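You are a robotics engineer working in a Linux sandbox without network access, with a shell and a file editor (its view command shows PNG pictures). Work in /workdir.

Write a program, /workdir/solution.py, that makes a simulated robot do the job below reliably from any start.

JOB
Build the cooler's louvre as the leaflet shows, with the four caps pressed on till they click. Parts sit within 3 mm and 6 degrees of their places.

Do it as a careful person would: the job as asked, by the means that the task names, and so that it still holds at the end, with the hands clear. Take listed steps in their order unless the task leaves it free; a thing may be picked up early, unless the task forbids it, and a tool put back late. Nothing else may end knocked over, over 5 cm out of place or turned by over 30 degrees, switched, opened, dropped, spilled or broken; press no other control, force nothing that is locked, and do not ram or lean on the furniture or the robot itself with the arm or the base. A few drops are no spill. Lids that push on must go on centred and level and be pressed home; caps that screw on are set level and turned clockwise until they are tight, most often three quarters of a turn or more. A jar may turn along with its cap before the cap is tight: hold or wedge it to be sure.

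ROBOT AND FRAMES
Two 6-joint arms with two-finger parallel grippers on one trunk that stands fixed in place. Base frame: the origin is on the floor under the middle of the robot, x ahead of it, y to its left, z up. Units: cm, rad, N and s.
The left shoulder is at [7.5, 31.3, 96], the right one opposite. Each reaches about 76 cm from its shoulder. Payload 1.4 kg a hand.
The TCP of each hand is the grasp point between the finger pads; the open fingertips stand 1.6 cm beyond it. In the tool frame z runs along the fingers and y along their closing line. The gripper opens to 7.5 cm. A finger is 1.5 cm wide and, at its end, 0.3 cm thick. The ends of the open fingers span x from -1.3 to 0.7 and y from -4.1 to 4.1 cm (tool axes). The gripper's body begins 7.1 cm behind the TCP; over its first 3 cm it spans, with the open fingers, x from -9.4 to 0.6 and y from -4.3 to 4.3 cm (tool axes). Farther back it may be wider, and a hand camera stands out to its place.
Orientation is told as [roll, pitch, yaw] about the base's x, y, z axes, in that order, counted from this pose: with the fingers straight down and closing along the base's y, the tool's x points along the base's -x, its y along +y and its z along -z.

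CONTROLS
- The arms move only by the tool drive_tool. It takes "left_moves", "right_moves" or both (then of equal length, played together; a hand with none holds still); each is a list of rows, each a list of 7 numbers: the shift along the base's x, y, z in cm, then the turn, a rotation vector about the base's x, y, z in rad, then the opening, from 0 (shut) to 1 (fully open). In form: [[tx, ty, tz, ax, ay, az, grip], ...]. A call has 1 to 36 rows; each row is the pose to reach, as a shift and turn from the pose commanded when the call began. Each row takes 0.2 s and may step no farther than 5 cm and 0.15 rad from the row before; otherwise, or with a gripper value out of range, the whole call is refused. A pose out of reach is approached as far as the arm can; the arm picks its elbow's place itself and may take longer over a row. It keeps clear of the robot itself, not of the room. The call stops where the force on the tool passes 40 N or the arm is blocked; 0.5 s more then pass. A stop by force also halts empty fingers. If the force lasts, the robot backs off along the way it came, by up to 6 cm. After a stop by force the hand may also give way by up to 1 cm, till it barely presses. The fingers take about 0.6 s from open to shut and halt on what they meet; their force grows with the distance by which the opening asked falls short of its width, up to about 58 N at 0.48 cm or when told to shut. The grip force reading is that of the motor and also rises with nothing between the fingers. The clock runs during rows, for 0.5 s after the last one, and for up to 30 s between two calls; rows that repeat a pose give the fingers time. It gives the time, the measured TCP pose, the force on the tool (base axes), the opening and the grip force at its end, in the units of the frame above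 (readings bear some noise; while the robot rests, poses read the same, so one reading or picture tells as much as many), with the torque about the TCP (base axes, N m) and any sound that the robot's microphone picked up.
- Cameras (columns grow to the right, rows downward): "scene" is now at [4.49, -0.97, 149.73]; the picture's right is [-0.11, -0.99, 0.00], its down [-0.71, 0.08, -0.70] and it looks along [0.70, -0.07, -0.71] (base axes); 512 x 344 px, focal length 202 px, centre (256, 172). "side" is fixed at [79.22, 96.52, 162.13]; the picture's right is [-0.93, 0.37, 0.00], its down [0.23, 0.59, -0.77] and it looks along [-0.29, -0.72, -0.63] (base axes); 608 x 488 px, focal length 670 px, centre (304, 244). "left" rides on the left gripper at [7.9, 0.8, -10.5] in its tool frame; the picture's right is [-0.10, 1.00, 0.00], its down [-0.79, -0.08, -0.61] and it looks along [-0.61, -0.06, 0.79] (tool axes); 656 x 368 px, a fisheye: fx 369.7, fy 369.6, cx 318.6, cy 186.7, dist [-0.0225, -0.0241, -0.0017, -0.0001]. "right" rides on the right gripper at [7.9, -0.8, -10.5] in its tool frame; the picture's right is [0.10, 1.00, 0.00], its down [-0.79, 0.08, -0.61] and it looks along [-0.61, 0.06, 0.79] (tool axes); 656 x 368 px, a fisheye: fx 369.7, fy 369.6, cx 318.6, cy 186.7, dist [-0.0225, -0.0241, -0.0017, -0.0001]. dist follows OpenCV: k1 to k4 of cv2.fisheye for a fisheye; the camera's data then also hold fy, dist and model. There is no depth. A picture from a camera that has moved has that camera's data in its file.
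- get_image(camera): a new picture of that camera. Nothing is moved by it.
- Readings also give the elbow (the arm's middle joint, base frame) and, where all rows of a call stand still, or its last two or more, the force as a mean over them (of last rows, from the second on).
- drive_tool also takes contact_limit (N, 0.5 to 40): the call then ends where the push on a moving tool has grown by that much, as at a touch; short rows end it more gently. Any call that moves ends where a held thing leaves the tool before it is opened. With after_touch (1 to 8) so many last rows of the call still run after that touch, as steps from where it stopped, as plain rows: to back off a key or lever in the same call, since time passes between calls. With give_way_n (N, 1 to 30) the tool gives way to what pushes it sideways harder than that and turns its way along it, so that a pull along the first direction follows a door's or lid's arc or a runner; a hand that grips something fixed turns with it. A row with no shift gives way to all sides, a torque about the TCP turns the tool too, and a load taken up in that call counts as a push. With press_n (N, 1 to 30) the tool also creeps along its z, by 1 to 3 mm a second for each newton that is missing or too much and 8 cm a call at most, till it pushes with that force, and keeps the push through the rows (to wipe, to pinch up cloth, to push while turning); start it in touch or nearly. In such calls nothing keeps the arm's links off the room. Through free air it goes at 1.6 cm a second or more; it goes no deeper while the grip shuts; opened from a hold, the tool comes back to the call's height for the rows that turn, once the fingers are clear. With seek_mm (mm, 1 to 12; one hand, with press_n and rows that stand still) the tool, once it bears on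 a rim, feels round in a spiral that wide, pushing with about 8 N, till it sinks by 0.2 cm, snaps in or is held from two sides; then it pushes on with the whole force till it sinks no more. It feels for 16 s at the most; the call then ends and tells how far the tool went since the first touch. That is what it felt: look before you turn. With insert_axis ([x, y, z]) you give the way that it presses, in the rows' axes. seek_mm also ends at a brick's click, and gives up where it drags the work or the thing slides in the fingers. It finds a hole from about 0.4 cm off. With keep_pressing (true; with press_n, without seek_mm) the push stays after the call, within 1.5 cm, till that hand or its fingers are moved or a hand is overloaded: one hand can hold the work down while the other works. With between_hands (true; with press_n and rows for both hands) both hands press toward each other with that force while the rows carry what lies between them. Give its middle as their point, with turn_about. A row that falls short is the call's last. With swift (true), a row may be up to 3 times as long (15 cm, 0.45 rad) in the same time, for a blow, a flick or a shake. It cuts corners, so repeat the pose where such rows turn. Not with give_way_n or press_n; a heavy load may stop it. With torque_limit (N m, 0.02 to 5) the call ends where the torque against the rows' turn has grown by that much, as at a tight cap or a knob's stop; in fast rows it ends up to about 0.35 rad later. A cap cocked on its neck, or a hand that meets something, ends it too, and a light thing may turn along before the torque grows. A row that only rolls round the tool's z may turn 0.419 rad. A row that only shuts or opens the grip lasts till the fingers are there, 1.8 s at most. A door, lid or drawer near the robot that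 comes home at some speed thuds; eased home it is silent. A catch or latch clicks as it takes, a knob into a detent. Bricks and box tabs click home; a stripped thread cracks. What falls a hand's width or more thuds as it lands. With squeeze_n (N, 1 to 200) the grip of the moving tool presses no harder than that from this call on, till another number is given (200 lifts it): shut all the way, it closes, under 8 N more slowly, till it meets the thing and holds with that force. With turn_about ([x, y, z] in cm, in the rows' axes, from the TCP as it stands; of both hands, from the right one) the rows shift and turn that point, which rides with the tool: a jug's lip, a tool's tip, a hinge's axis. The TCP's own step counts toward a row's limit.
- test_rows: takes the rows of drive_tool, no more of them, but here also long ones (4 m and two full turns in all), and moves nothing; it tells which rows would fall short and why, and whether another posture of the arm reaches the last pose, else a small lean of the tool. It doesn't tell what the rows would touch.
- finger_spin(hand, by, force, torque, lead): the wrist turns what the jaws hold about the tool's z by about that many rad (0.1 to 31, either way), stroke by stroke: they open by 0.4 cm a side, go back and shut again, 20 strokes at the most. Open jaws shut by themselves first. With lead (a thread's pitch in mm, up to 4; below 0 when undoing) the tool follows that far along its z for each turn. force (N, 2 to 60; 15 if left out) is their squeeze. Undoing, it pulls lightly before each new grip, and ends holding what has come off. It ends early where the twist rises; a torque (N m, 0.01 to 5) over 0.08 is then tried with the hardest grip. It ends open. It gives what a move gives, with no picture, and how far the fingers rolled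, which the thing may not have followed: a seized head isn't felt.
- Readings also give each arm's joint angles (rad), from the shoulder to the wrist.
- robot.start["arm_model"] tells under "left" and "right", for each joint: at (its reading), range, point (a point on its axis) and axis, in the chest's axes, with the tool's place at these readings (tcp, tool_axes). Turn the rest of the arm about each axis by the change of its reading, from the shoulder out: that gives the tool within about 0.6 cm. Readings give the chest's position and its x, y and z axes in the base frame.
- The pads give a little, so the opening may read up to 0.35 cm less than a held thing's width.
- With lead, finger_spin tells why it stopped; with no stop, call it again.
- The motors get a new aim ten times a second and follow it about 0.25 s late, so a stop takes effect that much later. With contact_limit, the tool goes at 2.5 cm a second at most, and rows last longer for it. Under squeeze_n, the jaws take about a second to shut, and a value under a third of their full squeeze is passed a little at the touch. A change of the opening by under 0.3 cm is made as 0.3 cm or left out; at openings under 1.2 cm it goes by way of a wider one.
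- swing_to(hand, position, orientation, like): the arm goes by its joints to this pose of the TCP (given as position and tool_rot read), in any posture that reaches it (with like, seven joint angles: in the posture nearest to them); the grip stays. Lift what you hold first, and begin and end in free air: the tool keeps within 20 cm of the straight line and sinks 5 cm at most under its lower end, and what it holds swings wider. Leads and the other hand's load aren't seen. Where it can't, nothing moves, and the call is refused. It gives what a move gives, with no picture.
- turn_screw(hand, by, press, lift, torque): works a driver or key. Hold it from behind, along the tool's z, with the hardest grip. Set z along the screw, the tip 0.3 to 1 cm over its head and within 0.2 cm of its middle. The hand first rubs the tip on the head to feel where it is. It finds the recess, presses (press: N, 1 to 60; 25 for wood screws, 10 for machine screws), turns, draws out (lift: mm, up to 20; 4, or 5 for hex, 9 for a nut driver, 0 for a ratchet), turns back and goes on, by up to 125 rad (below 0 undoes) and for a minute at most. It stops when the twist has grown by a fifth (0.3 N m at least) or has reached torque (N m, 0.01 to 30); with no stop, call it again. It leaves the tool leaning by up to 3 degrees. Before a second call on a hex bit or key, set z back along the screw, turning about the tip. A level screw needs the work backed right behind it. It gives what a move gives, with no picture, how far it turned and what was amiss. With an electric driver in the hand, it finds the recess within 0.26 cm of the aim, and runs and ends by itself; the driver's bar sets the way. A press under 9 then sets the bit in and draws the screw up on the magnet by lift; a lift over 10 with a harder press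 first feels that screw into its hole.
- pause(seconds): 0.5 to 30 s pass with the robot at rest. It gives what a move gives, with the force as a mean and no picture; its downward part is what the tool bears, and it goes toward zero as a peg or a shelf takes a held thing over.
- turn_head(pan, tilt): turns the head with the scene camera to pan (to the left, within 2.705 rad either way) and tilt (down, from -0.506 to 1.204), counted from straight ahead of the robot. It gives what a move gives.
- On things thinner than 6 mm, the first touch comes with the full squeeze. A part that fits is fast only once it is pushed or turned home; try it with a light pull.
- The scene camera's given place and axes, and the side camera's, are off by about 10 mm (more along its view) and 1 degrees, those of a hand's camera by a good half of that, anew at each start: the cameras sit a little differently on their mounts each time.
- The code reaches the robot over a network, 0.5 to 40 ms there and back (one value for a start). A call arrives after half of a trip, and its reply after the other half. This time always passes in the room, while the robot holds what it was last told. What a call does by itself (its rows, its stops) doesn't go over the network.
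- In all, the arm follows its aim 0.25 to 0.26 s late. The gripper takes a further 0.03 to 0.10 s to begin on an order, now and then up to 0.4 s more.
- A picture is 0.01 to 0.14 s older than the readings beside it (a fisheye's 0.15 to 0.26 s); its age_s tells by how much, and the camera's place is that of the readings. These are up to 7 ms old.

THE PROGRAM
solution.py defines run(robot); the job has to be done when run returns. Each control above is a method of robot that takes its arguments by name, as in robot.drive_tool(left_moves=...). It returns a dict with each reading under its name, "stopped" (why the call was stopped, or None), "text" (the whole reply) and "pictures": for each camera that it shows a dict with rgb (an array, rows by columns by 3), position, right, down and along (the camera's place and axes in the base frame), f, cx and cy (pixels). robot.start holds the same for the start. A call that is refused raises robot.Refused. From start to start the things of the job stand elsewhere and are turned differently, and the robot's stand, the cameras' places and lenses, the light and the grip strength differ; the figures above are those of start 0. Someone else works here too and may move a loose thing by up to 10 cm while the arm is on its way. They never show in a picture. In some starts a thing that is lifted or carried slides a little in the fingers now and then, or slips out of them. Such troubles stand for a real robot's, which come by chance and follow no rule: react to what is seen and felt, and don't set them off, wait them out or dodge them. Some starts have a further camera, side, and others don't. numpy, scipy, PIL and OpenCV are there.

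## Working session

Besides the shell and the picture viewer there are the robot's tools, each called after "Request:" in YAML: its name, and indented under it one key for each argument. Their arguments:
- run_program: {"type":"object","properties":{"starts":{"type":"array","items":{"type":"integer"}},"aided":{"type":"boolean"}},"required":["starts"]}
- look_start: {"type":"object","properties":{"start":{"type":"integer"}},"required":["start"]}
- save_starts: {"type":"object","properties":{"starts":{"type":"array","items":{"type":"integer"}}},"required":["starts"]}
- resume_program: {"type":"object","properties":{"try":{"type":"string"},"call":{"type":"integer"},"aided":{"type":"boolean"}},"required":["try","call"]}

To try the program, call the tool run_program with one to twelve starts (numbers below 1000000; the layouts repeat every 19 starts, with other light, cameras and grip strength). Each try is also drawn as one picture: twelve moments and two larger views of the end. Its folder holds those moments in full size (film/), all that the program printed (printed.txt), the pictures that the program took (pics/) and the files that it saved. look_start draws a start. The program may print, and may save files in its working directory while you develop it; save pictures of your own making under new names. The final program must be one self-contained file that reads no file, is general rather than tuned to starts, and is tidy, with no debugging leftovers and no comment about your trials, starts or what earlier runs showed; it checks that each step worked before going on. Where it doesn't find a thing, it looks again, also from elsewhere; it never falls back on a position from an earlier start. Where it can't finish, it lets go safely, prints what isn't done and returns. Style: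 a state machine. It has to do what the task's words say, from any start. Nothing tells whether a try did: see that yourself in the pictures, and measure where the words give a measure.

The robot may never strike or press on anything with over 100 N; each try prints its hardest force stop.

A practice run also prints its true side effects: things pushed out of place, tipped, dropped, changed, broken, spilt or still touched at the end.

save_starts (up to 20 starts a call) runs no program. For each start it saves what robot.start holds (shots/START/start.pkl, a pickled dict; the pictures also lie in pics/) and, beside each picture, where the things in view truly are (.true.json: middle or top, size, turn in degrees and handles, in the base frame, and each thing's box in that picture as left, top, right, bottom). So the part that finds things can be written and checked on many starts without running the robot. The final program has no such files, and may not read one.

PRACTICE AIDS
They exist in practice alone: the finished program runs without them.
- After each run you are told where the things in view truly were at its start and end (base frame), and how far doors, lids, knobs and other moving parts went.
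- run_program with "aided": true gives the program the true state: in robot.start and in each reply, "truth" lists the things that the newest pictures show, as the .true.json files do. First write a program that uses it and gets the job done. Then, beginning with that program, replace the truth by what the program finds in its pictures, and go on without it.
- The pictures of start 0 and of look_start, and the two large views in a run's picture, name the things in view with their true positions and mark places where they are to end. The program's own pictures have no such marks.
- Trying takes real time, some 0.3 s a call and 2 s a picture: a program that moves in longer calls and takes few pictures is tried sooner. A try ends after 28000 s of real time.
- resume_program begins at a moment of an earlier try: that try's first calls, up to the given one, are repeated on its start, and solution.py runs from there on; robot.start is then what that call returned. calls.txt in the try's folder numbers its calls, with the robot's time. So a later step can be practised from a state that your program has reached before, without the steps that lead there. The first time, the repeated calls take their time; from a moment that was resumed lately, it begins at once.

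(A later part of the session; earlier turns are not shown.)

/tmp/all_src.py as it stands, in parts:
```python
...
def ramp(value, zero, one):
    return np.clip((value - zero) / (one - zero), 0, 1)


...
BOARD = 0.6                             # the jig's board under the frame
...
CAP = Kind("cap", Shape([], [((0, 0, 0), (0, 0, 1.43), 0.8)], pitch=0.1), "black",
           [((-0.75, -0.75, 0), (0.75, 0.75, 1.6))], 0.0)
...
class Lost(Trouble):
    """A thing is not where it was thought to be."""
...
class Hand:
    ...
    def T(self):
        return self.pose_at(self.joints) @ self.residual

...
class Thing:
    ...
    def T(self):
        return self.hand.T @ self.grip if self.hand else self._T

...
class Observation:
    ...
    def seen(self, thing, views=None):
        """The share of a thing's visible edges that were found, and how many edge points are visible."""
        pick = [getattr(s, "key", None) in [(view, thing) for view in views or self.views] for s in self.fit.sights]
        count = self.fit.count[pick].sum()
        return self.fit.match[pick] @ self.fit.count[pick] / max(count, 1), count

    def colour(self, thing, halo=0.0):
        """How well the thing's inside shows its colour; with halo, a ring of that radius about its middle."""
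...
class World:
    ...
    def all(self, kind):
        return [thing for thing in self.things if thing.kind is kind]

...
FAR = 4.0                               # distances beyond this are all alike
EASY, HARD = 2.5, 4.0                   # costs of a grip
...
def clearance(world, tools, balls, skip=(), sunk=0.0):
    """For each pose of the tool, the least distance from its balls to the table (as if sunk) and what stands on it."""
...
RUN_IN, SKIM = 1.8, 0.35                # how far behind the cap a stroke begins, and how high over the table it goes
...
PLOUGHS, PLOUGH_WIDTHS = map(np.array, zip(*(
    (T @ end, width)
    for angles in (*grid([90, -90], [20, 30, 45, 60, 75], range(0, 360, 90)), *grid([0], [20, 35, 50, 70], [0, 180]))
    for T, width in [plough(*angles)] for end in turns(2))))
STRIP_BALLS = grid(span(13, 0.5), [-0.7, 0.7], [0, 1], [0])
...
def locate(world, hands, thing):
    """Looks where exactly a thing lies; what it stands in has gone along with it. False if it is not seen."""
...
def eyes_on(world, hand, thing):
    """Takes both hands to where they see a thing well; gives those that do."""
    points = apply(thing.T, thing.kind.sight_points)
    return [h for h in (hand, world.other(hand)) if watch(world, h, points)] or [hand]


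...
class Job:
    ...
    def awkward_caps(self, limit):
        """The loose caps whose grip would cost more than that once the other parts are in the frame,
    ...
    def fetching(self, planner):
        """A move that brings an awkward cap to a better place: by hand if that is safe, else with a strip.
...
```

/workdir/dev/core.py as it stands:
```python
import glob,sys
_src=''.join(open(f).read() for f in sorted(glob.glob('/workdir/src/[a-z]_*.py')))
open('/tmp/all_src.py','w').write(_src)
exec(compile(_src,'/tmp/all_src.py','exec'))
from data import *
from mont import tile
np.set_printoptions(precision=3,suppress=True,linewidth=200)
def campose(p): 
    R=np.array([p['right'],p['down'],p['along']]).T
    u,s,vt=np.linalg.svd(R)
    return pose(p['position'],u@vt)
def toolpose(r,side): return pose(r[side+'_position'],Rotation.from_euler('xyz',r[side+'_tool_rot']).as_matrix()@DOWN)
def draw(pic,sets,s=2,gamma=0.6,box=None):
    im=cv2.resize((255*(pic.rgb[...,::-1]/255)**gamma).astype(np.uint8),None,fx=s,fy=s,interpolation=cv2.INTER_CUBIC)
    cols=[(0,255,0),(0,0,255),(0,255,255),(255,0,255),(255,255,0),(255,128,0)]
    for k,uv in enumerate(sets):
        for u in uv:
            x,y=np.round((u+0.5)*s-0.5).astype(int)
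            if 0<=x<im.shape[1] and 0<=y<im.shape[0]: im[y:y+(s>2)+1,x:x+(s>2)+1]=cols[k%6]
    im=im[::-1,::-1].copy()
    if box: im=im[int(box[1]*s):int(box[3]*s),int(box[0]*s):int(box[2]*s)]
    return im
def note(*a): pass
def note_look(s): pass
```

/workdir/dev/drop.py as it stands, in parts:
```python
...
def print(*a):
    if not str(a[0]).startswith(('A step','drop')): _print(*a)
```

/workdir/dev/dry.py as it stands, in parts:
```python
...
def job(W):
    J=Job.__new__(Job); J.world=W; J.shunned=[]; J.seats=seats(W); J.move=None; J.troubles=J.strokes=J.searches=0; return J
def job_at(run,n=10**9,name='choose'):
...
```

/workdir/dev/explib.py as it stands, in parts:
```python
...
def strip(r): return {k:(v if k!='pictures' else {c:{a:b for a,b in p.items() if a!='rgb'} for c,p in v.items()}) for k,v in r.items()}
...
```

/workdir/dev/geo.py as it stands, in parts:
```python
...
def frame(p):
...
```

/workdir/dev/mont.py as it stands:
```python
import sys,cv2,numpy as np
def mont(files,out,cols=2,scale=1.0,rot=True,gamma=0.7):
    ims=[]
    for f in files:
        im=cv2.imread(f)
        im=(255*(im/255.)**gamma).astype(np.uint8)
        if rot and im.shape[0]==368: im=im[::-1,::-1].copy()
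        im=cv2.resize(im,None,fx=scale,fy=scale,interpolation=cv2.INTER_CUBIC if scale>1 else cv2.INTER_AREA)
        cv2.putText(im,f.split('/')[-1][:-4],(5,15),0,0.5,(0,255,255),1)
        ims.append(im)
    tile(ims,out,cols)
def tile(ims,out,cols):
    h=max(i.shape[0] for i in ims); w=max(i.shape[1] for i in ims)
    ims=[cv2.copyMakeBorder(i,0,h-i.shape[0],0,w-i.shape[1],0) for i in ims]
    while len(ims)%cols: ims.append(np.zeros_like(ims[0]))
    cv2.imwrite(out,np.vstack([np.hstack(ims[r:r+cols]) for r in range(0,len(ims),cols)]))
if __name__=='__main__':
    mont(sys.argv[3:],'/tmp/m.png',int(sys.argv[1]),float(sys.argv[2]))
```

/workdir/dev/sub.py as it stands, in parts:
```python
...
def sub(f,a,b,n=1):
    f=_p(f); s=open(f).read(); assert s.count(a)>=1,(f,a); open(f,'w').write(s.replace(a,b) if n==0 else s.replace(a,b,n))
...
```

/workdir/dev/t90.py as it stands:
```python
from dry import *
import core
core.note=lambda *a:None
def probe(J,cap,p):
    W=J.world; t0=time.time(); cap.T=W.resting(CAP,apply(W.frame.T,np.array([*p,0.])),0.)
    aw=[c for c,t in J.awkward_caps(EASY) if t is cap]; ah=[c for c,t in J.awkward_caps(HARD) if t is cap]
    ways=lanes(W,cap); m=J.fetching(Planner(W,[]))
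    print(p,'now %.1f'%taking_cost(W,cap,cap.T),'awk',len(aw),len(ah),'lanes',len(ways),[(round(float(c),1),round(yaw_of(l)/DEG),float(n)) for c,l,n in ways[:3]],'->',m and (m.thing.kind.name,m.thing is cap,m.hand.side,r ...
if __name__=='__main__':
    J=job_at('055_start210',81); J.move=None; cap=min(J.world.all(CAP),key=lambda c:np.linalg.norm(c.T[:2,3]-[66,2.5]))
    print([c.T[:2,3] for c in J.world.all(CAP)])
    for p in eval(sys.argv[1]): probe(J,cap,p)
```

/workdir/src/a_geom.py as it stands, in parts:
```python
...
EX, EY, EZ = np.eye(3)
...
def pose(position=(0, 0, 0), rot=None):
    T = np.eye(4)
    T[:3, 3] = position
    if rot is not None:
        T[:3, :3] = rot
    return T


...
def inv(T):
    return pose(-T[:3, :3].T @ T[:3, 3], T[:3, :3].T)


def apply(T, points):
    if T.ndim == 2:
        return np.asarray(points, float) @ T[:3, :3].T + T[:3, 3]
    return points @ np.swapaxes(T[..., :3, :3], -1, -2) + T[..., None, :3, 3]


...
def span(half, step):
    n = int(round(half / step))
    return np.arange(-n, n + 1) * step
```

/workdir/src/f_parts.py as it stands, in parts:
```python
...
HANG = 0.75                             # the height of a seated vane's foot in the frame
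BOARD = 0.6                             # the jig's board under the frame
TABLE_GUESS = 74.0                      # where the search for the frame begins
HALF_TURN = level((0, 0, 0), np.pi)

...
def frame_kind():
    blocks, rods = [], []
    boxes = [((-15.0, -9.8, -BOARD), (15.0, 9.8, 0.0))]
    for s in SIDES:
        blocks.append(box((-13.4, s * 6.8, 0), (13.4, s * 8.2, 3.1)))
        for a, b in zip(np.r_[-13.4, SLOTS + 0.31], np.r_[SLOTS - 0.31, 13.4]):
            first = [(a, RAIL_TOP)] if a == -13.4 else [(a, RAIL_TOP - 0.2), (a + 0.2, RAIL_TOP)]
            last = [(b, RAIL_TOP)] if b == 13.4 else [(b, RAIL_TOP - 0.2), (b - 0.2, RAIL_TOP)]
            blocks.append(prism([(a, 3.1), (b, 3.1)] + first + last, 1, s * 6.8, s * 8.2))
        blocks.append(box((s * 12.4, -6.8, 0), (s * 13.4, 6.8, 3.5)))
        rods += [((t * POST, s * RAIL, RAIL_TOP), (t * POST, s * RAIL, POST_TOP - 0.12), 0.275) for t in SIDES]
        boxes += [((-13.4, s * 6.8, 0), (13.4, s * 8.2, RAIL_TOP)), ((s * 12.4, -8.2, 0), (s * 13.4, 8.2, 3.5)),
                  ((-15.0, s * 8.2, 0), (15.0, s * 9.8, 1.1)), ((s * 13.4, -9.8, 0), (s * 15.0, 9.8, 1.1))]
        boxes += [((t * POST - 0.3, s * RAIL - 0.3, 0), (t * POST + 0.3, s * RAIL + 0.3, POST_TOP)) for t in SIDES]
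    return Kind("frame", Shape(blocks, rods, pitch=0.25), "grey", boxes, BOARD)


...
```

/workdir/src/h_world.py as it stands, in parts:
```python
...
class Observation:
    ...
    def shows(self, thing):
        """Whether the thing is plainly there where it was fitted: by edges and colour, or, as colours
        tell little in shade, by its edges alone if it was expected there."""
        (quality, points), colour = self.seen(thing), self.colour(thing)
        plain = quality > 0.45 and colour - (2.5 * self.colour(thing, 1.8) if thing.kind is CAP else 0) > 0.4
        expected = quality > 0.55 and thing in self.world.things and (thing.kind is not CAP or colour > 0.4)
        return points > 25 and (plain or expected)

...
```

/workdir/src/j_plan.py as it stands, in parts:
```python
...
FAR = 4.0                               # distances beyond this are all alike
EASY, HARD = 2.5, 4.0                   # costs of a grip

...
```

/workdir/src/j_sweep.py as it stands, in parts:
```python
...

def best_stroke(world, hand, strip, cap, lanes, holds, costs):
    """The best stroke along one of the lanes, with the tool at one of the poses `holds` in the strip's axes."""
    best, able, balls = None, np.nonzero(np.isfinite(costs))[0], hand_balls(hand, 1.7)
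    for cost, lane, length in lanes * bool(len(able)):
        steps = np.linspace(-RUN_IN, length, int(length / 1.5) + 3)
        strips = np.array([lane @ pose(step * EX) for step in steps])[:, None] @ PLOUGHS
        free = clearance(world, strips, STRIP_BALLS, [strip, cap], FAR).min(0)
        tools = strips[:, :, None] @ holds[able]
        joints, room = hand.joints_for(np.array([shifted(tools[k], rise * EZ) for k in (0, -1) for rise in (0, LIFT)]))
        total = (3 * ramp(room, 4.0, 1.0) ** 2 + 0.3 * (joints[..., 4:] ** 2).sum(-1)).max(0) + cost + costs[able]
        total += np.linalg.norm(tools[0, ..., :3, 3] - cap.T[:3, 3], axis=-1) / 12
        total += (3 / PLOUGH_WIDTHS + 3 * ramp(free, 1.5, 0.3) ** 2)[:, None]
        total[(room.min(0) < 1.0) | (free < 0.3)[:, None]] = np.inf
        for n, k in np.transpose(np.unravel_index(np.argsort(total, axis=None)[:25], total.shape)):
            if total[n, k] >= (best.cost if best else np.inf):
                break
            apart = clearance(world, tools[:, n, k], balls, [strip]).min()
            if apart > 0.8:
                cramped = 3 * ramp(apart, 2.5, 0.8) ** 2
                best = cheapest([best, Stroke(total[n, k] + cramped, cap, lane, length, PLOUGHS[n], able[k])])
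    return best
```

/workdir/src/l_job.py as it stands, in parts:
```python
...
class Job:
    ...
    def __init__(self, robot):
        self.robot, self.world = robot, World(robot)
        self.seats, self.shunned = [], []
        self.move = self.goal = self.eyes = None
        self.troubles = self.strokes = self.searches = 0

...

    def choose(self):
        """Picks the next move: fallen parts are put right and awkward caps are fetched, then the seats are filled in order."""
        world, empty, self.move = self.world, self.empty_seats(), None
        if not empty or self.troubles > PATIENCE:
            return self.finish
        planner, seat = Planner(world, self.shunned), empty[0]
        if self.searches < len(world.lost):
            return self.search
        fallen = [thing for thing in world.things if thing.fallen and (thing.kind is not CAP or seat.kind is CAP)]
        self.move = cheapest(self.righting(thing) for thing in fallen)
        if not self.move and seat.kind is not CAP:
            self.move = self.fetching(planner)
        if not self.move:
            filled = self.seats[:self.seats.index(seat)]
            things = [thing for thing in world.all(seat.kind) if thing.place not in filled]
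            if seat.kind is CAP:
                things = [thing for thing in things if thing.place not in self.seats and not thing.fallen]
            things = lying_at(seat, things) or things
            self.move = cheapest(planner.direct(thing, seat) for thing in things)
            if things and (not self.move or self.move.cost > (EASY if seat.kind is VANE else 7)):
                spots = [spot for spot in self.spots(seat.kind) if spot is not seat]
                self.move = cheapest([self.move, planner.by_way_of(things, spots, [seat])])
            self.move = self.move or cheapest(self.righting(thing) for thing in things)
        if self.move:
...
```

```bash
cd /workdir/dev && cat sub.py && cat > /tmp/e.py <<'E'
from sub import *
sub('f_parts','''BOARD = 0.6                             # the jig's board under the frame
''','''BOARD = 0.6                             # the jig's board under the frame
BOARD_CORNER = np.array([15.0, 9.8, 0.0])
''')
sub('f_parts','''    boxes = [((-15.0, -9.8, -BOARD), (15.0, 9.8, 0.0))]
''','''    boxes = [(-BOARD_CORNER - BOARD * EZ, BOARD_CORNER)]
''')
sub('h_world','''        (quality, points), colour = self.seen(thing), self.colour(thing)
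        plain =''','''        middle = apply(inv(self.world.frame.T) @ self.pose(thing), thing.kind.hull.mean(0))
        if thing.kind is CAP and (np.abs(middle) < BOARD_CORNER + 0.4).all():       # no cap, but the dark face of a clamp
            return False
        (quality, points), colour = self.seen(thing), self.colour(thing)
        plain =''')
sub('j_sweep','''def best_stroke(world''','''def fitting_ploughs(world, way, skip):
    """The ploughs that have room along a way, set off to one side where it is narrow, and their costs."""
    asides = span(0.5, 0.25)
    ploughs = np.array([pose(aside * EY) @ PLOUGHS for aside in asides])
    free = np.array([clearance(world, way @ row, STRIP_BALLS, skip, FAR).min(0) for row in ploughs])
    costs = np.where(free > 0.2, 3 / (PLOUGH_WIDTHS - 2 * np.abs(asides)[:, None]) + 3 * ramp(free, 1.5, 0.2) ** 2, np.inf)
    fitting = np.nonzero(np.isfinite(costs.min(0)))[0]
    return ploughs[costs.argmin(0)[fitting], fitting], costs.min(0)[fitting]


def best_stroke(world''')
sub('j_sweep','''        steps = np.linspace(-RUN_IN, length, int(length / 1.5) + 3)
        strips = np.array([lane @ pose(step * EX) for step in steps])[:, None] @ PLOUGHS
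        free = clearance(world, strips, STRIP_BALLS, [strip, cap], FAR).min(0)
        tools = strips[:, :, None] @ holds[able]
''','''        way = np.array([[lane @ pose(step * EX)] for step in np.linspace(-RUN_IN, length, int(length / 1.5) + 3)])
        ploughs, plough_costs = fitting_ploughs(world, way, [strip, cap])
        if not len(ploughs):
            continue
        tools = (way @ ploughs)[:, :, None] @ holds[able]
''')
sub('j_sweep','''        total += np.linalg.norm(tools[0, ..., :3, 3] - cap.T[:3, 3], axis=-1) / 12
        total += (3 / PLOUGH_WIDTHS + 3 * ramp(free, 1.5, 0.3) ** 2)[:, None]
        total[(room.min(0) < 1.0) | (free < 0.3)[:, None]] = np.inf
''','''        total += np.linalg.norm(tools[0, ..., :3, 3] - cap.T[:3, 3], axis=-1) / 12 + plough_costs[:, None]
        total[room.min(0) < 1.0] = np.inf
''')
sub('j_sweep','length, PLOUGHS[n], able[k])','length, ploughs[n], able[k])')
sub('l_job','self.troubles = self.strokes = self.searches = 0','self.troubles = self.strokes = self.searches = self.rechecks = 0')
sub('l_job','''            self.move = self.fetching(planner)
        if not self.move:
''','''            self.move = self.fetching(planner)
        if not self.move and self.rechecks <= self.strokes and self.awkward_caps(HOPELESS):
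            return self.recheck
        if not self.move:
''')
sub('l_job','''    def choose(self):
''','''    def recheck(self):
        """Looks from near by at the caps that seem to be beyond both hand and strip."""
        self.rechecks = self.strokes + 1
        for _, cap in self.awkward_caps(HOPELESS):
            if not locate(self.world, eyes_on(self.world, self.world.hands[0], cap), cap):
                raise Lost(cap, "is not where it seemed to be")
        return self.choose

    def choose(self):
''')
sub('j_plan','EASY, HARD = 2.5, 4.0                   # costs of a grip','EASY, HARD, HOPELESS = 2.5, 4.0, 20.0   # costs of a grip')
E
python3 - < /tmp/e.py; cd ..; cat build.py | head -30; grep -n "def span" -A4 src/a_geom.py; grep -n "def ramp" -A4 src/a_geom.py; python3 build.py dev/rec.py; cd dev; python3 -c "
from core import *
print(np.unique(PLOUGH_WIDTHS.round(2)))"
```

```text
def _p(f): return '/workdir/'+f if '/' in f else f'/workdir/src/{f}.py'
def sub(f,a,b,n=1):
    f=_p(f); s=open(f).read(); assert s.count(a)>=1,(f,a); open(f,'w').write(s.replace(a,b) if n==0 else s.replace(a,b,n))
def cut(f,a,b,new):
    """replaces from a up to (not including) b"""
    f=_p(f); s=open(f).read(); i=s.index(a); j=s.index(b,i+1) if b else len(s); open(f,'w').write(s[:i]+new+s[j:])
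import sys,glob
src=''.join(open(f).read() for f in sorted(glob.glob('/workdir/src/[a-z]_*.py')))
if len(sys.argv)==1: src=''.join(l for l in src.splitlines(True) if not l.rstrip().endswith('#D'))
for f in sys.argv[1:]: src+='\n'+(open(f).read() if f.endswith('.py') else f)
open('/workdir/solution.py','w').write(src.rstrip()+'\n')
compile(src,'solution.py','exec'); print(len(src.split('\n')),'lines')
103:def span(half, step):
104-    n = int(round(half / step))
105-    return np.arange(-n, n + 1) * step
106-
107-
2743 lines
[1.25 1.4  1.52 1.64 1.84 1.86 1.99 2.12 2.49 3.1  3.44]
```

```bash
cd /workdir && grep -n "\.shows(" src/*.py | cut -c1-140; head -12 dev/core.py; cd dev; sed -i 's/J.troubles=J.strokes=J.searches=0/J.troubles=J.strokes=J.searches=J.rechecks=0/' dry.py; cat > t93.py <<'E'
from t90 import *
J=job_at('055_start216',110); J.move=None; cap=min(J.world.all(CAP),key=lambda c:np.linalg.norm(c.T[:2,3]-[65,-14]))
print(apply(inv(J.world.frame.T),cap.T[:3,3]))
for p in eval(sys.argv[1]):
    probe(J,cap,p)
E
sed -i "s/m.sweeps and float(m.stroke.length))/m.sweeps and (float(m.stroke.length),round(float(np.min(np.abs(PLOUGHS-m.stroke.plough).max((1,2)))),2),round(yaw_of(m.stroke.lane)\/DEG)))/" t90.py
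(python3 t93.py "[(10.5,10.63),(10.5,10.3),(10.5,10.85),(10,10.5),(5,10.6)]" > /tmp/a.txt 2>&1 &) ; python3 t93.py "[(11,10.5),(12.5,10.6),(14,10.6),(15,10.5),(0,10.7)]"; sleep 15; cat /tmp/a.txt
```

```text
src/i_find.py:247:    return (seen.seen(thing)[0] - 0.8 * canted ** 2) * (seen.shows(thing) and plausible(world, thing, room=0.1)), thing
src/i_find.py:269:        if seen.shows(thing) and points > 80 and plainness > 0.6 and not astray:
src/k_skills.py:55:        if seen.shows(thing):
src/k_skills.py:168:    quality = seen.seen(thing)[0] * seen.shows(thing)
src/k_skills.py:172:        if again.seen(thing)[0] * again.shows(thing) * in_view > quality + 0.13:
src/k_skills.py:175:    if not seen.shows(thing): note("NOT SHOWN")  #D
src/k_skills.py:176:    seen.adopt([thing] if seen.shows(thing) else [])
src/k_skills.py:217:        seen.adopt([thing for thing in (strip, cap) if seen.shows(thing)])
src/k_skills.py:219:        note("sweep cap", apply(inv(stroke.lane), cap.T[:3, 3]), seen.shows(cap), "tip", apply(inv(stroke.lane) @ strip.
src/k_skills.py:220:        return seen.shows(cap)
src/k_skills.py:342:        if seen.shows(cap):
src/k_skills.py:361:    if seen.shows(thing):
import glob,sys
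_src=''.join(open(f).read() for f in sorted(glob.glob('/workdir/src/[a-z]_*.py')))
open('/tmp/all_src.py','w').write(_src)
exec(compile(_src,'/tmp/all_src.py','exec'))
from data import *
from mont import tile
np.set_printoptions(precision=3,suppress=True,linewidth=200)
def campose(p): 
    R=np.array([p['right'],p['down'],p['along']]).T
    u,s,vt=np.linalg.svd(R)
    return pose(p['position'],u@vt)
def toolpose(r,side): return pose(r[side+'_position'],Rotation.from_euler('xyz',r[side+'_tool_rot']).as_matrix()@DOWN)
[10.712 10.583 -0.6  ]
(11, 10.5) now inf awk 1 1 lanes 20 [(1.8, -109, 7.5), (1.8, -124, 7.5), (1.8, -139, 9.0)] -> ('keeper strip', False, 'right', 10.5, (7.5, 0.25, -94)) 98
(12.5, 10.6) now inf awk 1 1 lanes 18 [(1.8, -64, 4.5), (1.8, -79, 4.5), (1.9, -94, 6.0)] -> ('keeper strip', False, 'right', 9.9, (6.0, 0.25, -94)) 43
(14, 10.6) now inf awk 1 1 lanes 17 [(1.5, -109, 4.5), (1.6, -49, 3.0), (1.7, -34, 3.0)] -> ('keeper strip', False, 'right', 9.7, (4.5, 0.25, -94)) 40
(15, 10.5) now inf awk 1 1 lanes 23 [(1.3, -124, 3.0), (1.4, -109, 3.0), (1.4, -154, 6.0)] -> ('keeper strip', False, 'right', 8.9, (3.0, 0.0, -124)) 73
(0, 10.7) now inf awk 1 1 lanes 6 [(3.1, -94, 18.0), (3.2, 86, 18.0), (3.2, -79, 16.5)] -> ('keeper strip', False, 'right', 11.4, (18.0, 0.0, -94)) 32
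[10.712 10.583 -0.6  ]
(10.5, 10.63) now inf awk 1 1 lanes 15 [(2.1, -79, 7.5), (2.1, -94, 7.5), (2.2, -64, 6.0)] -> ('keeper strip', False, 'right', 10.0, (7.5, 0.25, -94)) 43
(10.5, 10.3) now inf awk 1 1 lanes 21 [(1.8, -139, 10.5), (1.8, -109, 7.5), (1.9, -124, 9.0)] -> ('keeper strip', False, 'right', 17.3, (7.5, 0.5, -94)) 96
(10.5, 10.85) now inf awk 1 1 lanes 16 [(2.0, -79, 6.0), (2.1, -94, 7.5), (2.1, -64, 4.5)] -> ('keeper strip', False, 'right', 8.5, (7.5, 0.0, -94)) 42
(10, 10.5) now inf awk 1 1 lanes 20 [(1.8, -139, 10.5), (1.9, -109, 9.0), (1.9, -124, 9.0)] -> ('keeper strip', False, 'right', 10.5, (7.5, 0.25, -94)) 93
```

```bash
cd /workdir && pkill -f t93.py; python3 build.py dev/rec.py && cp -r src keep/src_056
```

```text
2743 lines
```

Request:
run_program:
  starts: [216,210,1033,1027,1052,1013]

```text
start 216: the program ran to its end; ended at 1595 s after 706 calls; force stops 0; side effects: none; picture: runs/056_start216/film.png
truly, at the start (base frame, cm): vane middle [56.7, 39.5, 77.3], turned -98.0 degrees; vane middle [56.3, 36.7, 77.3], turned -98.0 degrees; vane middle [56.0, 34.0, 77.3], turned -98.0 degrees; vane middle [55.6, 31.2, 77.3], turned -98.0 degrees; vane middle [55.2, 28.4, 77.3], turned -98.0 degrees; vane middle [54.8, 25.7, 77.3], turned -98.0 degrees; vane middle [54.4, 22.9, 77.3], turned -98.0 degrees; vane middle [54.0, 20.1, 77.3], turned -98.0 degrees; link bar middle [41.2, -32.6, 77.1], turned -97.0 degrees; keeper strip middle [49.8, -36.6, 76.7], turned -71.0 degrees; keeper strip middle [54.9, -34.8, 76.7], turned -71.0 degrees; press cap middle [68.9, -35.4, 75.8], turned -121.0 degrees; press cap middle [61.3, -51.8, 75.8], turned 52.0 degrees; press cap middle [78.4, -43.4, 75.8], turned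 -166.0 degrees; strip rest middle [52.3, -35.7, 75.6], turned -71.0 degrees; vane stand middle [55.4, 29.8, 75.7], turned -98.0 degrees
truly, at the end (base frame, cm): vane middle [57.8, 7.1, 78.0], turned -92.0 degrees; vane middle [57.6, 4.3, 78.0], turned -92.0 degrees; vane middle [57.5, 1.5, 78.0], turned -92.0 degrees; vane middle [57.4, -1.3, 78.0], turned -92.0 degrees; vane middle [57.3, -4.1, 78.0], turned -92.0 degrees; vane middle [57.1, -9.7, 78.0], turned -92.0 degrees; vane middle [57.0, -12.5, 78.0], turned -92.0 degrees; vane middle [57.2, -6.9, 78.0], turned -92.0 degrees; link bar middle [57.4, -2.7, 79.4], turned -92.0 degrees; keeper strip middle [64.8, -3.0, 80.1], turned -92.0 degrees; keeper strip middle [49.8, -2.4, 80.1], turned 88.0 degrees; press cap middle [49.5, -14.7, 81.5], turned -103.0 degrees; press cap middle [65.3, 9.2, 81.4], turned -143.0 degrees; press cap middle [50.3, 9.7, 81.4], turned 112.0 degrees; press cap middle [64.5, -15.2, 81.4], turned -145.0 degrees; strip rest middle [52.3, -35.7, 75.6], turned -71.0 degrees
The louvre is built.

start 210: the program ran to its end; ended at 1204 s after 543 calls; force stops 0; side effects: none; picture: runs/056_start210/film.png
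truly, at the start (base frame, cm): vane middle [45.8, 55.8, 76.9], turned -88.0 degrees; vane middle [45.9, 53.0, 76.9], turned -88.0 degrees; vane middle [46.0, 50.2, 76.9], turned -88.0 degrees; vane middle [46.1, 47.4, 76.9], turned -88.0 degrees; vane middle [46.2, 44.6, 76.9], turned -88.0 degrees; vane middle [46.3, 41.9, 76.9], turned -88.0 degrees; vane middle [46.4, 39.1, 76.9], turned -88.0 degrees; vane middle [46.5, 36.3, 76.9], turned -88.0 degrees; link bar middle [44.0, -16.2, 76.7], turned -107.0 degrees; keeper strip middle [56.6, -23.9, 76.3], turned -76.0 degrees; keeper strip middle [61.9, -22.6, 76.3], turned -76.0 degrees; press cap middle [37.3, -19.5, 75.4], turned -93.0 degrees; press cap middle [74.3, -11.1, 75.4], turned -155.0 degrees; press cap middle [69.4, -29.4, 75.4], turned -170.0 degrees; vane stand middle [46.1, 46.0, 75.4], turned -88.0 degrees; strip rest middle [59.3, -23.2, 75.2], turned -76.0 degrees
truly, at the end (base frame, cm): vane middle [51.4, 21.2, 77.7], turned -85.0 degrees; vane middle [51.7, 18.4, 77.7], turned -85.0 degrees; vane middle [51.9, 15.6, 77.7], turned -85.0 degrees; vane middle [52.2, 12.9, 77.7], turned -85.0 degrees; vane middle [52.4, 10.0, 77.7], turned -85.0 degrees; vane middle [52.6, 7.2, 77.7], turned -85.0 degrees; vane middle [52.9, 4.5, 77.7], turned -85.0 degrees; vane middle [53.1, 1.7, 77.7], turned -85.0 degrees; link bar middle [52.3, 11.4, 79.1], turned -85.0 degrees; keeper strip middle [44.8, 10.7, 79.7], turned -85.0 degrees; keeper strip middle [59.8, 12.1, 79.7], turned -85.0 degrees; press cap middle [58.9, 24.2, 81.0], turned -39.0 degrees; press cap middle [45.9, -1.4, 81.0], turned -137.0 degrees; press cap middle [43.9, 23.0, 81.0], turned -108.0 degrees; press cap middle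 [60.8, -0.1, 81.0], turned 73.0 degrees; vane stand middle [46.1, 45.4, 75.4], turned -87.0 degrees
The louvre is built.

start 1033: the program ran to its end; ended at 1823 s after 747 calls; force stops 0; side effects: none; picture: runs/056_start1033/film.png
truly, at the start (base frame, cm): vane middle [56.8, 39.5, 77.3], turned -98.0 degrees; vane middle [56.4, 36.7, 77.3], turned -98.0 degrees; vane middle [56.0, 34.0, 77.3], turned -98.0 degrees; vane middle [55.6, 31.2, 77.3], turned -98.0 degrees; vane middle [55.2, 28.4, 77.3], turned -98.0 degrees; vane middle [54.8, 25.6, 77.3], turned -98.0 degrees; vane middle [54.4, 22.9, 77.3], turned -98.0 degrees; vane middle [54.0, 20.1, 77.3], turned -98.0 degrees; link bar middle [41.2, -32.6, 77.1], turned -97.0 degrees; keeper strip middle [49.8, -36.6, 76.7], turned -71.0 degrees; keeper strip middle [54.9, -34.8, 76.7], turned -71.0 degrees; press cap middle [68.9, -35.5, 75.8], turned -121.0 degrees; press cap middle [68.0, -13.5, 75.8], turned 174.0 degrees; press cap middle [61.3, -51.8, 75.8], turned 52.0 degrees; press cap middle [78.4, -43.4, 75.8], turned -166.0 degrees; louvre frame middle [57.5, -2.8, 78.6], turned -92.0 degrees
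truly, at the end (base frame, cm): vane middle [57.5, 7.1, 78.0], turned -92.0 degrees; vane middle [57.5, 4.3, 78.0], turned -92.0 degrees; vane middle [57.4, 1.5, 78.0], turned -92.0 degrees; vane middle [57.3, -1.3, 78.0], turned -92.0 degrees; vane middle [57.2, -4.1, 78.0], turned -92.0 degrees; vane middle [57.0, -9.7, 78.0], turned -92.0 degrees; vane middle [56.9, -12.5, 78.0], turned -92.0 degrees; vane middle [57.1, -6.9, 78.0], turned -92.0 degrees; link bar middle [57.3, -2.6, 79.4], turned -92.0 degrees; keeper strip middle [64.8, -2.9, 80.1], turned -92.0 degrees; keeper strip middle [49.8, -2.6, 80.1], turned 88.0 degrees; press cap middle [49.5, -14.7, 81.4], turned -106.0 degrees; press cap middle [65.2, 9.2, 81.4], turned -126.0 degrees; press cap middle [50.3, 9.7, 81.4], turned 117.0 degrees; press cap middle [64.5, -15.2, 81.4], turned -125.0 degrees; strip rest middle [52.3, -35.7, 75.6], turned -71.0 degrees
A step failed: the cap does not show under the hand.
A step failed: the cap is not where it was.
The louvre is built.

start 1027: the program ran to its end; ended at 146 s after 40 calls; force stops 0; side effects: none; picture: runs/056_start1027/film.png
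truly, at the start (base frame, cm): vane middle [45.8, 55.8, 76.9], turned -88.0 degrees; vane middle [45.9, 53.0, 76.9], turned -88.0 degrees; vane middle [46.0, 50.2, 76.9], turned -88.0 degrees; vane middle [46.1, 47.4, 76.9], turned -88.0 degrees; vane middle [46.2, 44.6, 76.9], turned -88.0 degrees; vane middle [46.3, 41.9, 76.9], turned -88.0 degrees; vane middle [46.4, 39.1, 76.9], turned -88.0 degrees; vane middle [46.5, 36.3, 76.9], turned -88.0 degrees; link bar middle [44.0, -16.2, 76.7], turned -107.0 degrees; keeper strip middle [56.6, -23.9, 76.3], turned -76.0 degrees; keeper strip middle [61.9, -22.6, 76.3], turned -76.0 degrees; press cap middle [37.3, -19.5, 75.4], turned -93.0 degrees; press cap middle [74.3, -11.1, 75.4], turned -155.0 degrees; press cap middle [69.4, -29.4, 75.4], turned -170.0 degrees; vane stand middle [46.1, 46.0, 75.4], turned -88.0 degrees; strip rest middle [59.3, -23.2, 75.2], turned -76.0 degrees
truly, at the end (base frame, cm): vane middle [45.8, 55.8, 76.9], turned -88.0 degrees; vane middle [45.9, 53.0, 76.9], turned -88.0 degrees; vane middle [46.0, 50.2, 76.9], turned -88.0 degrees; vane middle [46.1, 47.4, 76.9], turned -88.0 degrees; vane middle [46.2, 44.6, 76.9], turned -88.0 degrees; vane middle [46.3, 41.9, 76.9], turned -88.0 degrees; vane middle [46.4, 39.1, 76.9], turned -88.0 degrees; vane middle [46.5, 36.3, 76.9], turned -88.0 degrees; link bar middle [44.0, -16.2, 76.7], turned -107.0 degrees; keeper strip middle [56.6, -23.9, 76.3], turned -76.0 degrees; keeper strip middle [61.9, -22.6, 76.3], turned -76.0 degrees; press cap middle [37.3, -19.5, 75.4], turned -93.0 degrees; press cap middle [74.3, -11.1, 75.4], turned -155.0 degrees; press cap middle [69.4, -29.4, 75.4], turned -170.0 degrees; press cap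 middle [64.8, 1.6, 75.4], turned 90.0 degrees; vane stand middle [46.1, 46.0, 75.4], turned -88.0 degrees
No vane that a hand can bring to its seat was found.
Not done: 8 x vane, 1 x link bar, 2 x keeper strip, 4 x cap

start 1052: the program ran to its end; ended at 1984 s after 815 calls; force stops 0; side effects: none; picture: runs/056_start1052/film.png
truly, at the start (base frame, cm): vane middle [56.8, 39.5, 77.3], turned -98.0 degrees; vane middle [56.4, 36.7, 77.3], turned -98.0 degrees; vane middle [56.0, 34.0, 77.3], turned -98.0 degrees; vane middle [55.6, 31.2, 77.3], turned -98.0 degrees; vane middle [55.2, 28.4, 77.3], turned -98.0 degrees; vane middle [54.8, 25.6, 77.3], turned -98.0 degrees; vane middle [54.4, 22.9, 77.3], turned -98.0 degrees; vane middle [54.0, 20.1, 77.3], turned -98.0 degrees; link bar middle [41.2, -32.6, 77.1], turned -97.0 degrees; keeper strip middle [49.8, -36.6, 76.7], turned -71.0 degrees; keeper strip middle [54.9, -34.8, 76.7], turned -71.0 degrees; press cap middle [68.9, -35.5, 75.8], turned -121.0 degrees; press cap middle [61.3, -51.8, 75.8], turned 52.0 degrees; press cap middle [78.4, -43.4, 75.8], turned -166.0 degrees; strip rest middle [52.3, -35.7, 75.6], turned -71.0 degrees; vane stand middle [55.4, 29.8, 75.7], turned -98.0 degrees
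truly, at the end (base frame, cm): vane middle [57.6, 7.1, 78.0], turned -92.0 degrees; vane middle [57.5, 4.3, 78.0], turned -92.0 degrees; vane middle [57.4, 1.5, 78.0], turned -92.0 degrees; vane middle [57.3, -1.3, 78.0], turned -92.0 degrees; vane middle [57.3, -4.1, 78.0], turned -92.0 degrees; vane middle [57.1, -9.7, 78.0], turned -92.0 degrees; vane middle [57.0, -12.5, 78.0], turned -92.0 degrees; vane middle [57.2, -6.9, 78.0], turned -92.0 degrees; link bar middle [57.3, -2.7, 79.4], turned -92.0 degrees; keeper strip middle [64.8, -2.9, 80.1], turned -92.0 degrees; keeper strip middle [49.8, -2.5, 80.1], turned 88.0 degrees; press cap middle [49.5, -14.7, 81.4], turned -106.0 degrees; press cap middle [65.2, 9.2, 81.4], turned -134.0 degrees; press cap middle [50.2, 9.7, 81.4], turned 117.0 degrees; press cap middle [64.5, -15.1, 81.4], turned -128.0 degrees; strip rest middle [52.3, -35.7, 75.6], turned -71.0 degrees
A step failed: the cap does not show under the hand.
A step failed: the cap is not where it was.
The louvre is built.

start 1013: the program ran to its end; ended at 1374 s after 607 calls; force stops 0; side effects: none; picture: runs/056_start1013/film.png
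truly, at the start (base frame, cm): vane middle [54.4, 38.4, 76.0], turned -89.0 degrees; vane middle [54.5, 35.6, 76.0], turned -89.0 degrees; vane middle [54.5, 32.8, 76.0], turned -89.0 degrees; vane middle [54.6, 30.0, 76.0], turned -89.0 degrees; vane middle [54.6, 27.2, 76.0], turned -89.0 degrees; vane middle [54.7, 24.4, 76.0], turned -89.0 degrees; vane middle [54.7, 21.6, 76.0], turned -89.0 degrees; vane middle [54.8, 18.8, 76.0], turned -89.0 degrees; link bar middle [43.3, -45.7, 75.8], turned -96.0 degrees; keeper strip middle [56.5, -38.1, 75.4], turned -74.0 degrees; keeper strip middle [61.7, -36.6, 75.4], turned -74.0 degrees; press cap middle [78.2, -32.8, 74.5], turned -69.0 degrees; press cap middle [45.0, -24.0, 74.5], turned 11.0 degrees; press cap middle [68.2, -52.6, 74.5], turned 122.0 degrees; vane stand middle [54.6, 28.6, 74.5], turned -89.0 degrees; strip rest middle [59.1, -37.4, 74.3], turned -74.0 degrees
truly, at the end (base frame, cm): vane middle [55.7, 0.6, 76.8], turned -87.0 degrees; vane middle [56.0, -5.0, 76.8], turned -87.0 degrees; vane middle [56.4, -13.4, 76.8], turned -87.0 degrees; vane middle [56.3, -10.6, 76.8], turned -87.0 degrees; vane middle [56.1, -7.8, 76.8], turned -87.0 degrees; vane middle [55.8, -2.2, 76.8], turned -87.0 degrees; vane middle [55.6, 3.4, 76.8], turned -87.0 degrees; vane middle [55.4, 6.2, 76.8], turned -87.0 degrees; link bar middle [55.9, -3.6, 78.2], turned -87.0 degrees; keeper strip middle [63.3, -3.3, 78.8], turned -87.0 degrees; keeper strip middle [48.4, -4.0, 78.8], turned 93.0 degrees; press cap middle [64.0, -15.4, 80.1], turned 138.0 degrees; press cap middle [47.8, 8.2, 80.1], turned -8.0 degrees; press cap middle [62.8, 8.9, 80.1], turned 48.0 degrees; press cap middle [49.1, -16.2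, 80.1], turned 164.0 degrees; vane stand middle [54.6, 28.7, 74.5], turned -89.0 degrees
The louvre is built.
```

```bash
cd /workdir && cut -c1-260 runs/056_start1027/notes.txt | head -50; grep -n "press \|eased\|NO CLICK" runs/056_start216/notes.txt | cut -c1-140; ls runs/056_start1027/pics | grep png | tr '\n' ' '
```

```text
[0] STATE survey
[18]   stand [46.16 33.19] 0.34
[18]   stand [46.75 47.8 ] 0.45
[18]   stand [47.03 30.67] 0.39
[18]   stand [46.42 47.33] 0.47
[18]   stand [46.03 61.6 ] 0.33
[18] found [0, 2, 1, 0]
[22]   stand [46.16 33.19] 0.34
[22]   stand [46.75 47.8 ] 0.45
[22]   stand [47.03 30.67] 0.39
[22]   stand [46.42 47.33] 0.47
[22]   stand [ 32.55 -57.01] 0.19
[22]   stand [ 31.41 -55.35] 0.24
[22] found [0, 2, 1, 0]
[40]   stand [44.45 42.16] 0.49
[40]   stand [48.38 30.7 ] 0.35
[40]   stand [45.92 30.62] 0.43
[40]   stand [47.97 30.77] 0.38
[40]   stand [43.04 42.18] 0.88
[40]   stand [47.36 41.72] 0.42
[40]   stand [44.22 45.05] 0.41
[40]   stand [46.4  48.41] 0.42
[40]   stand [44.06 45.17] 0.47
[40]   stand [45.64 47.87] 0.41
[40] found [8, 2, 1, 0]
[40] STATE choose
[40] STATE finish
[40] STATE report
[40] cpu 269.26
416:[557] press 5 [48.03  9.39 80.74] [0.   0.31 6.08] None
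417:[558] press 10 [47.92  9.42 80.58] [-1.28 -0.98  9.13] None
418:[559] press 15 [47.93  9.35 80.4 ] [-0.78 -0.45 15.36] None
419:[560] press 20 [47.7   9.33 80.03] [-1.2  -1.36 19.08] snap
420:[561] eased [48.03  9.44 80.55] [-0.35 -0.46  4.14] None
472:[627] press 5 [62.38  8.81 80.58] [-0.52  0.35  4.67] None
473:[628] press 10 [62.28  8.74 80.4 ] [-3.09  0.93 10.24] None
474:[629] press 15 [62.14  8.66 80.17] [-3.07  0.62 15.41] snap
475:[630] eased [62.4   8.72 80.5 ] [ 0.59 -0.21  4.83] None
500:[655] press 5 [ 45.97 -14.58  80.74] [ 0.12 -0.02  4.79] None
501:[656] press 10 [ 45.92 -14.64  80.61] [-1.61 -0.52 10.06] None
502:[657] press 15 [ 45.81 -14.65  80.45] [-1.88 -0.17 15.05] None
503:[658] press 20 [ 45.67 -14.71  80.14] [-0.85 -0.43 16.67] None
504:[659] press 25 [ 45.4  -14.83  79.67] [-1.4   0.48 21.55] None
505:[660] press 30 [ 45.19 -14.91  79.11] [-1.08 -0.19 24.41] snap
506:[661] eased [ 45.92 -14.67  80.39] [2.05 0.4  1.29] pop
507:[662] press 5 [ 45.86 -14.73  80.26] [ 1.34 -0.02  5.5 ] None
508:[663] press 10 [ 45.76 -14.79  80.12] [ 0.29  0.25 11.74] None
509:[664] press 15 [ 45.62 -14.62  79.95] [-1.3  -0.43 17.82] None
510:[665] press 20 [ 45.36 -14.77  79.7 ] [-0.6  -0.45 19.2 ] None
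511:[666] press 25 [ 45.17 -14.81  79.17] [-0.3  -0.46 23.45] None
512:[667] press 30 [ 45.09 -14.81  78.99] [-1.9  -0.79 29.9 ] snap
513:[668] eased [ 45.85 -14.68  80.28] [2.2  0.33 3.99] pop
514:[668] NO CLICK
539:[696] press 5 [ 60.78 -15.92  80.57] [-0.32 -0.2   5.12] None
540:[697] press 10 [ 60.74 -15.79  80.38] [-0.98 -0.15 11.02] None
541:[698] press 15 [ 60.62 -15.87  80.17] [-2.26 -0.04 14.32] None
542:[699] press 20 [ 60.51 -15.95  79.71] [-3.51 -0.05 18.6 ] snap
543:[700] eased [ 60.85 -15.97  80.32] [-2.1  -0.17  2.9 ] None
000_left.png 000_right.png 000_scene.png 000_side.png 002_left.png 005_left.png 007_left.png 010_left.png 014_right.png 016_right.png 019_right.png 021_right.png 026_right.png 027_right.png 032_left.png 034_left.png 037_left.png 039_left.png 043_right.png 046_right.png 048_right.png 051_right.png 
```

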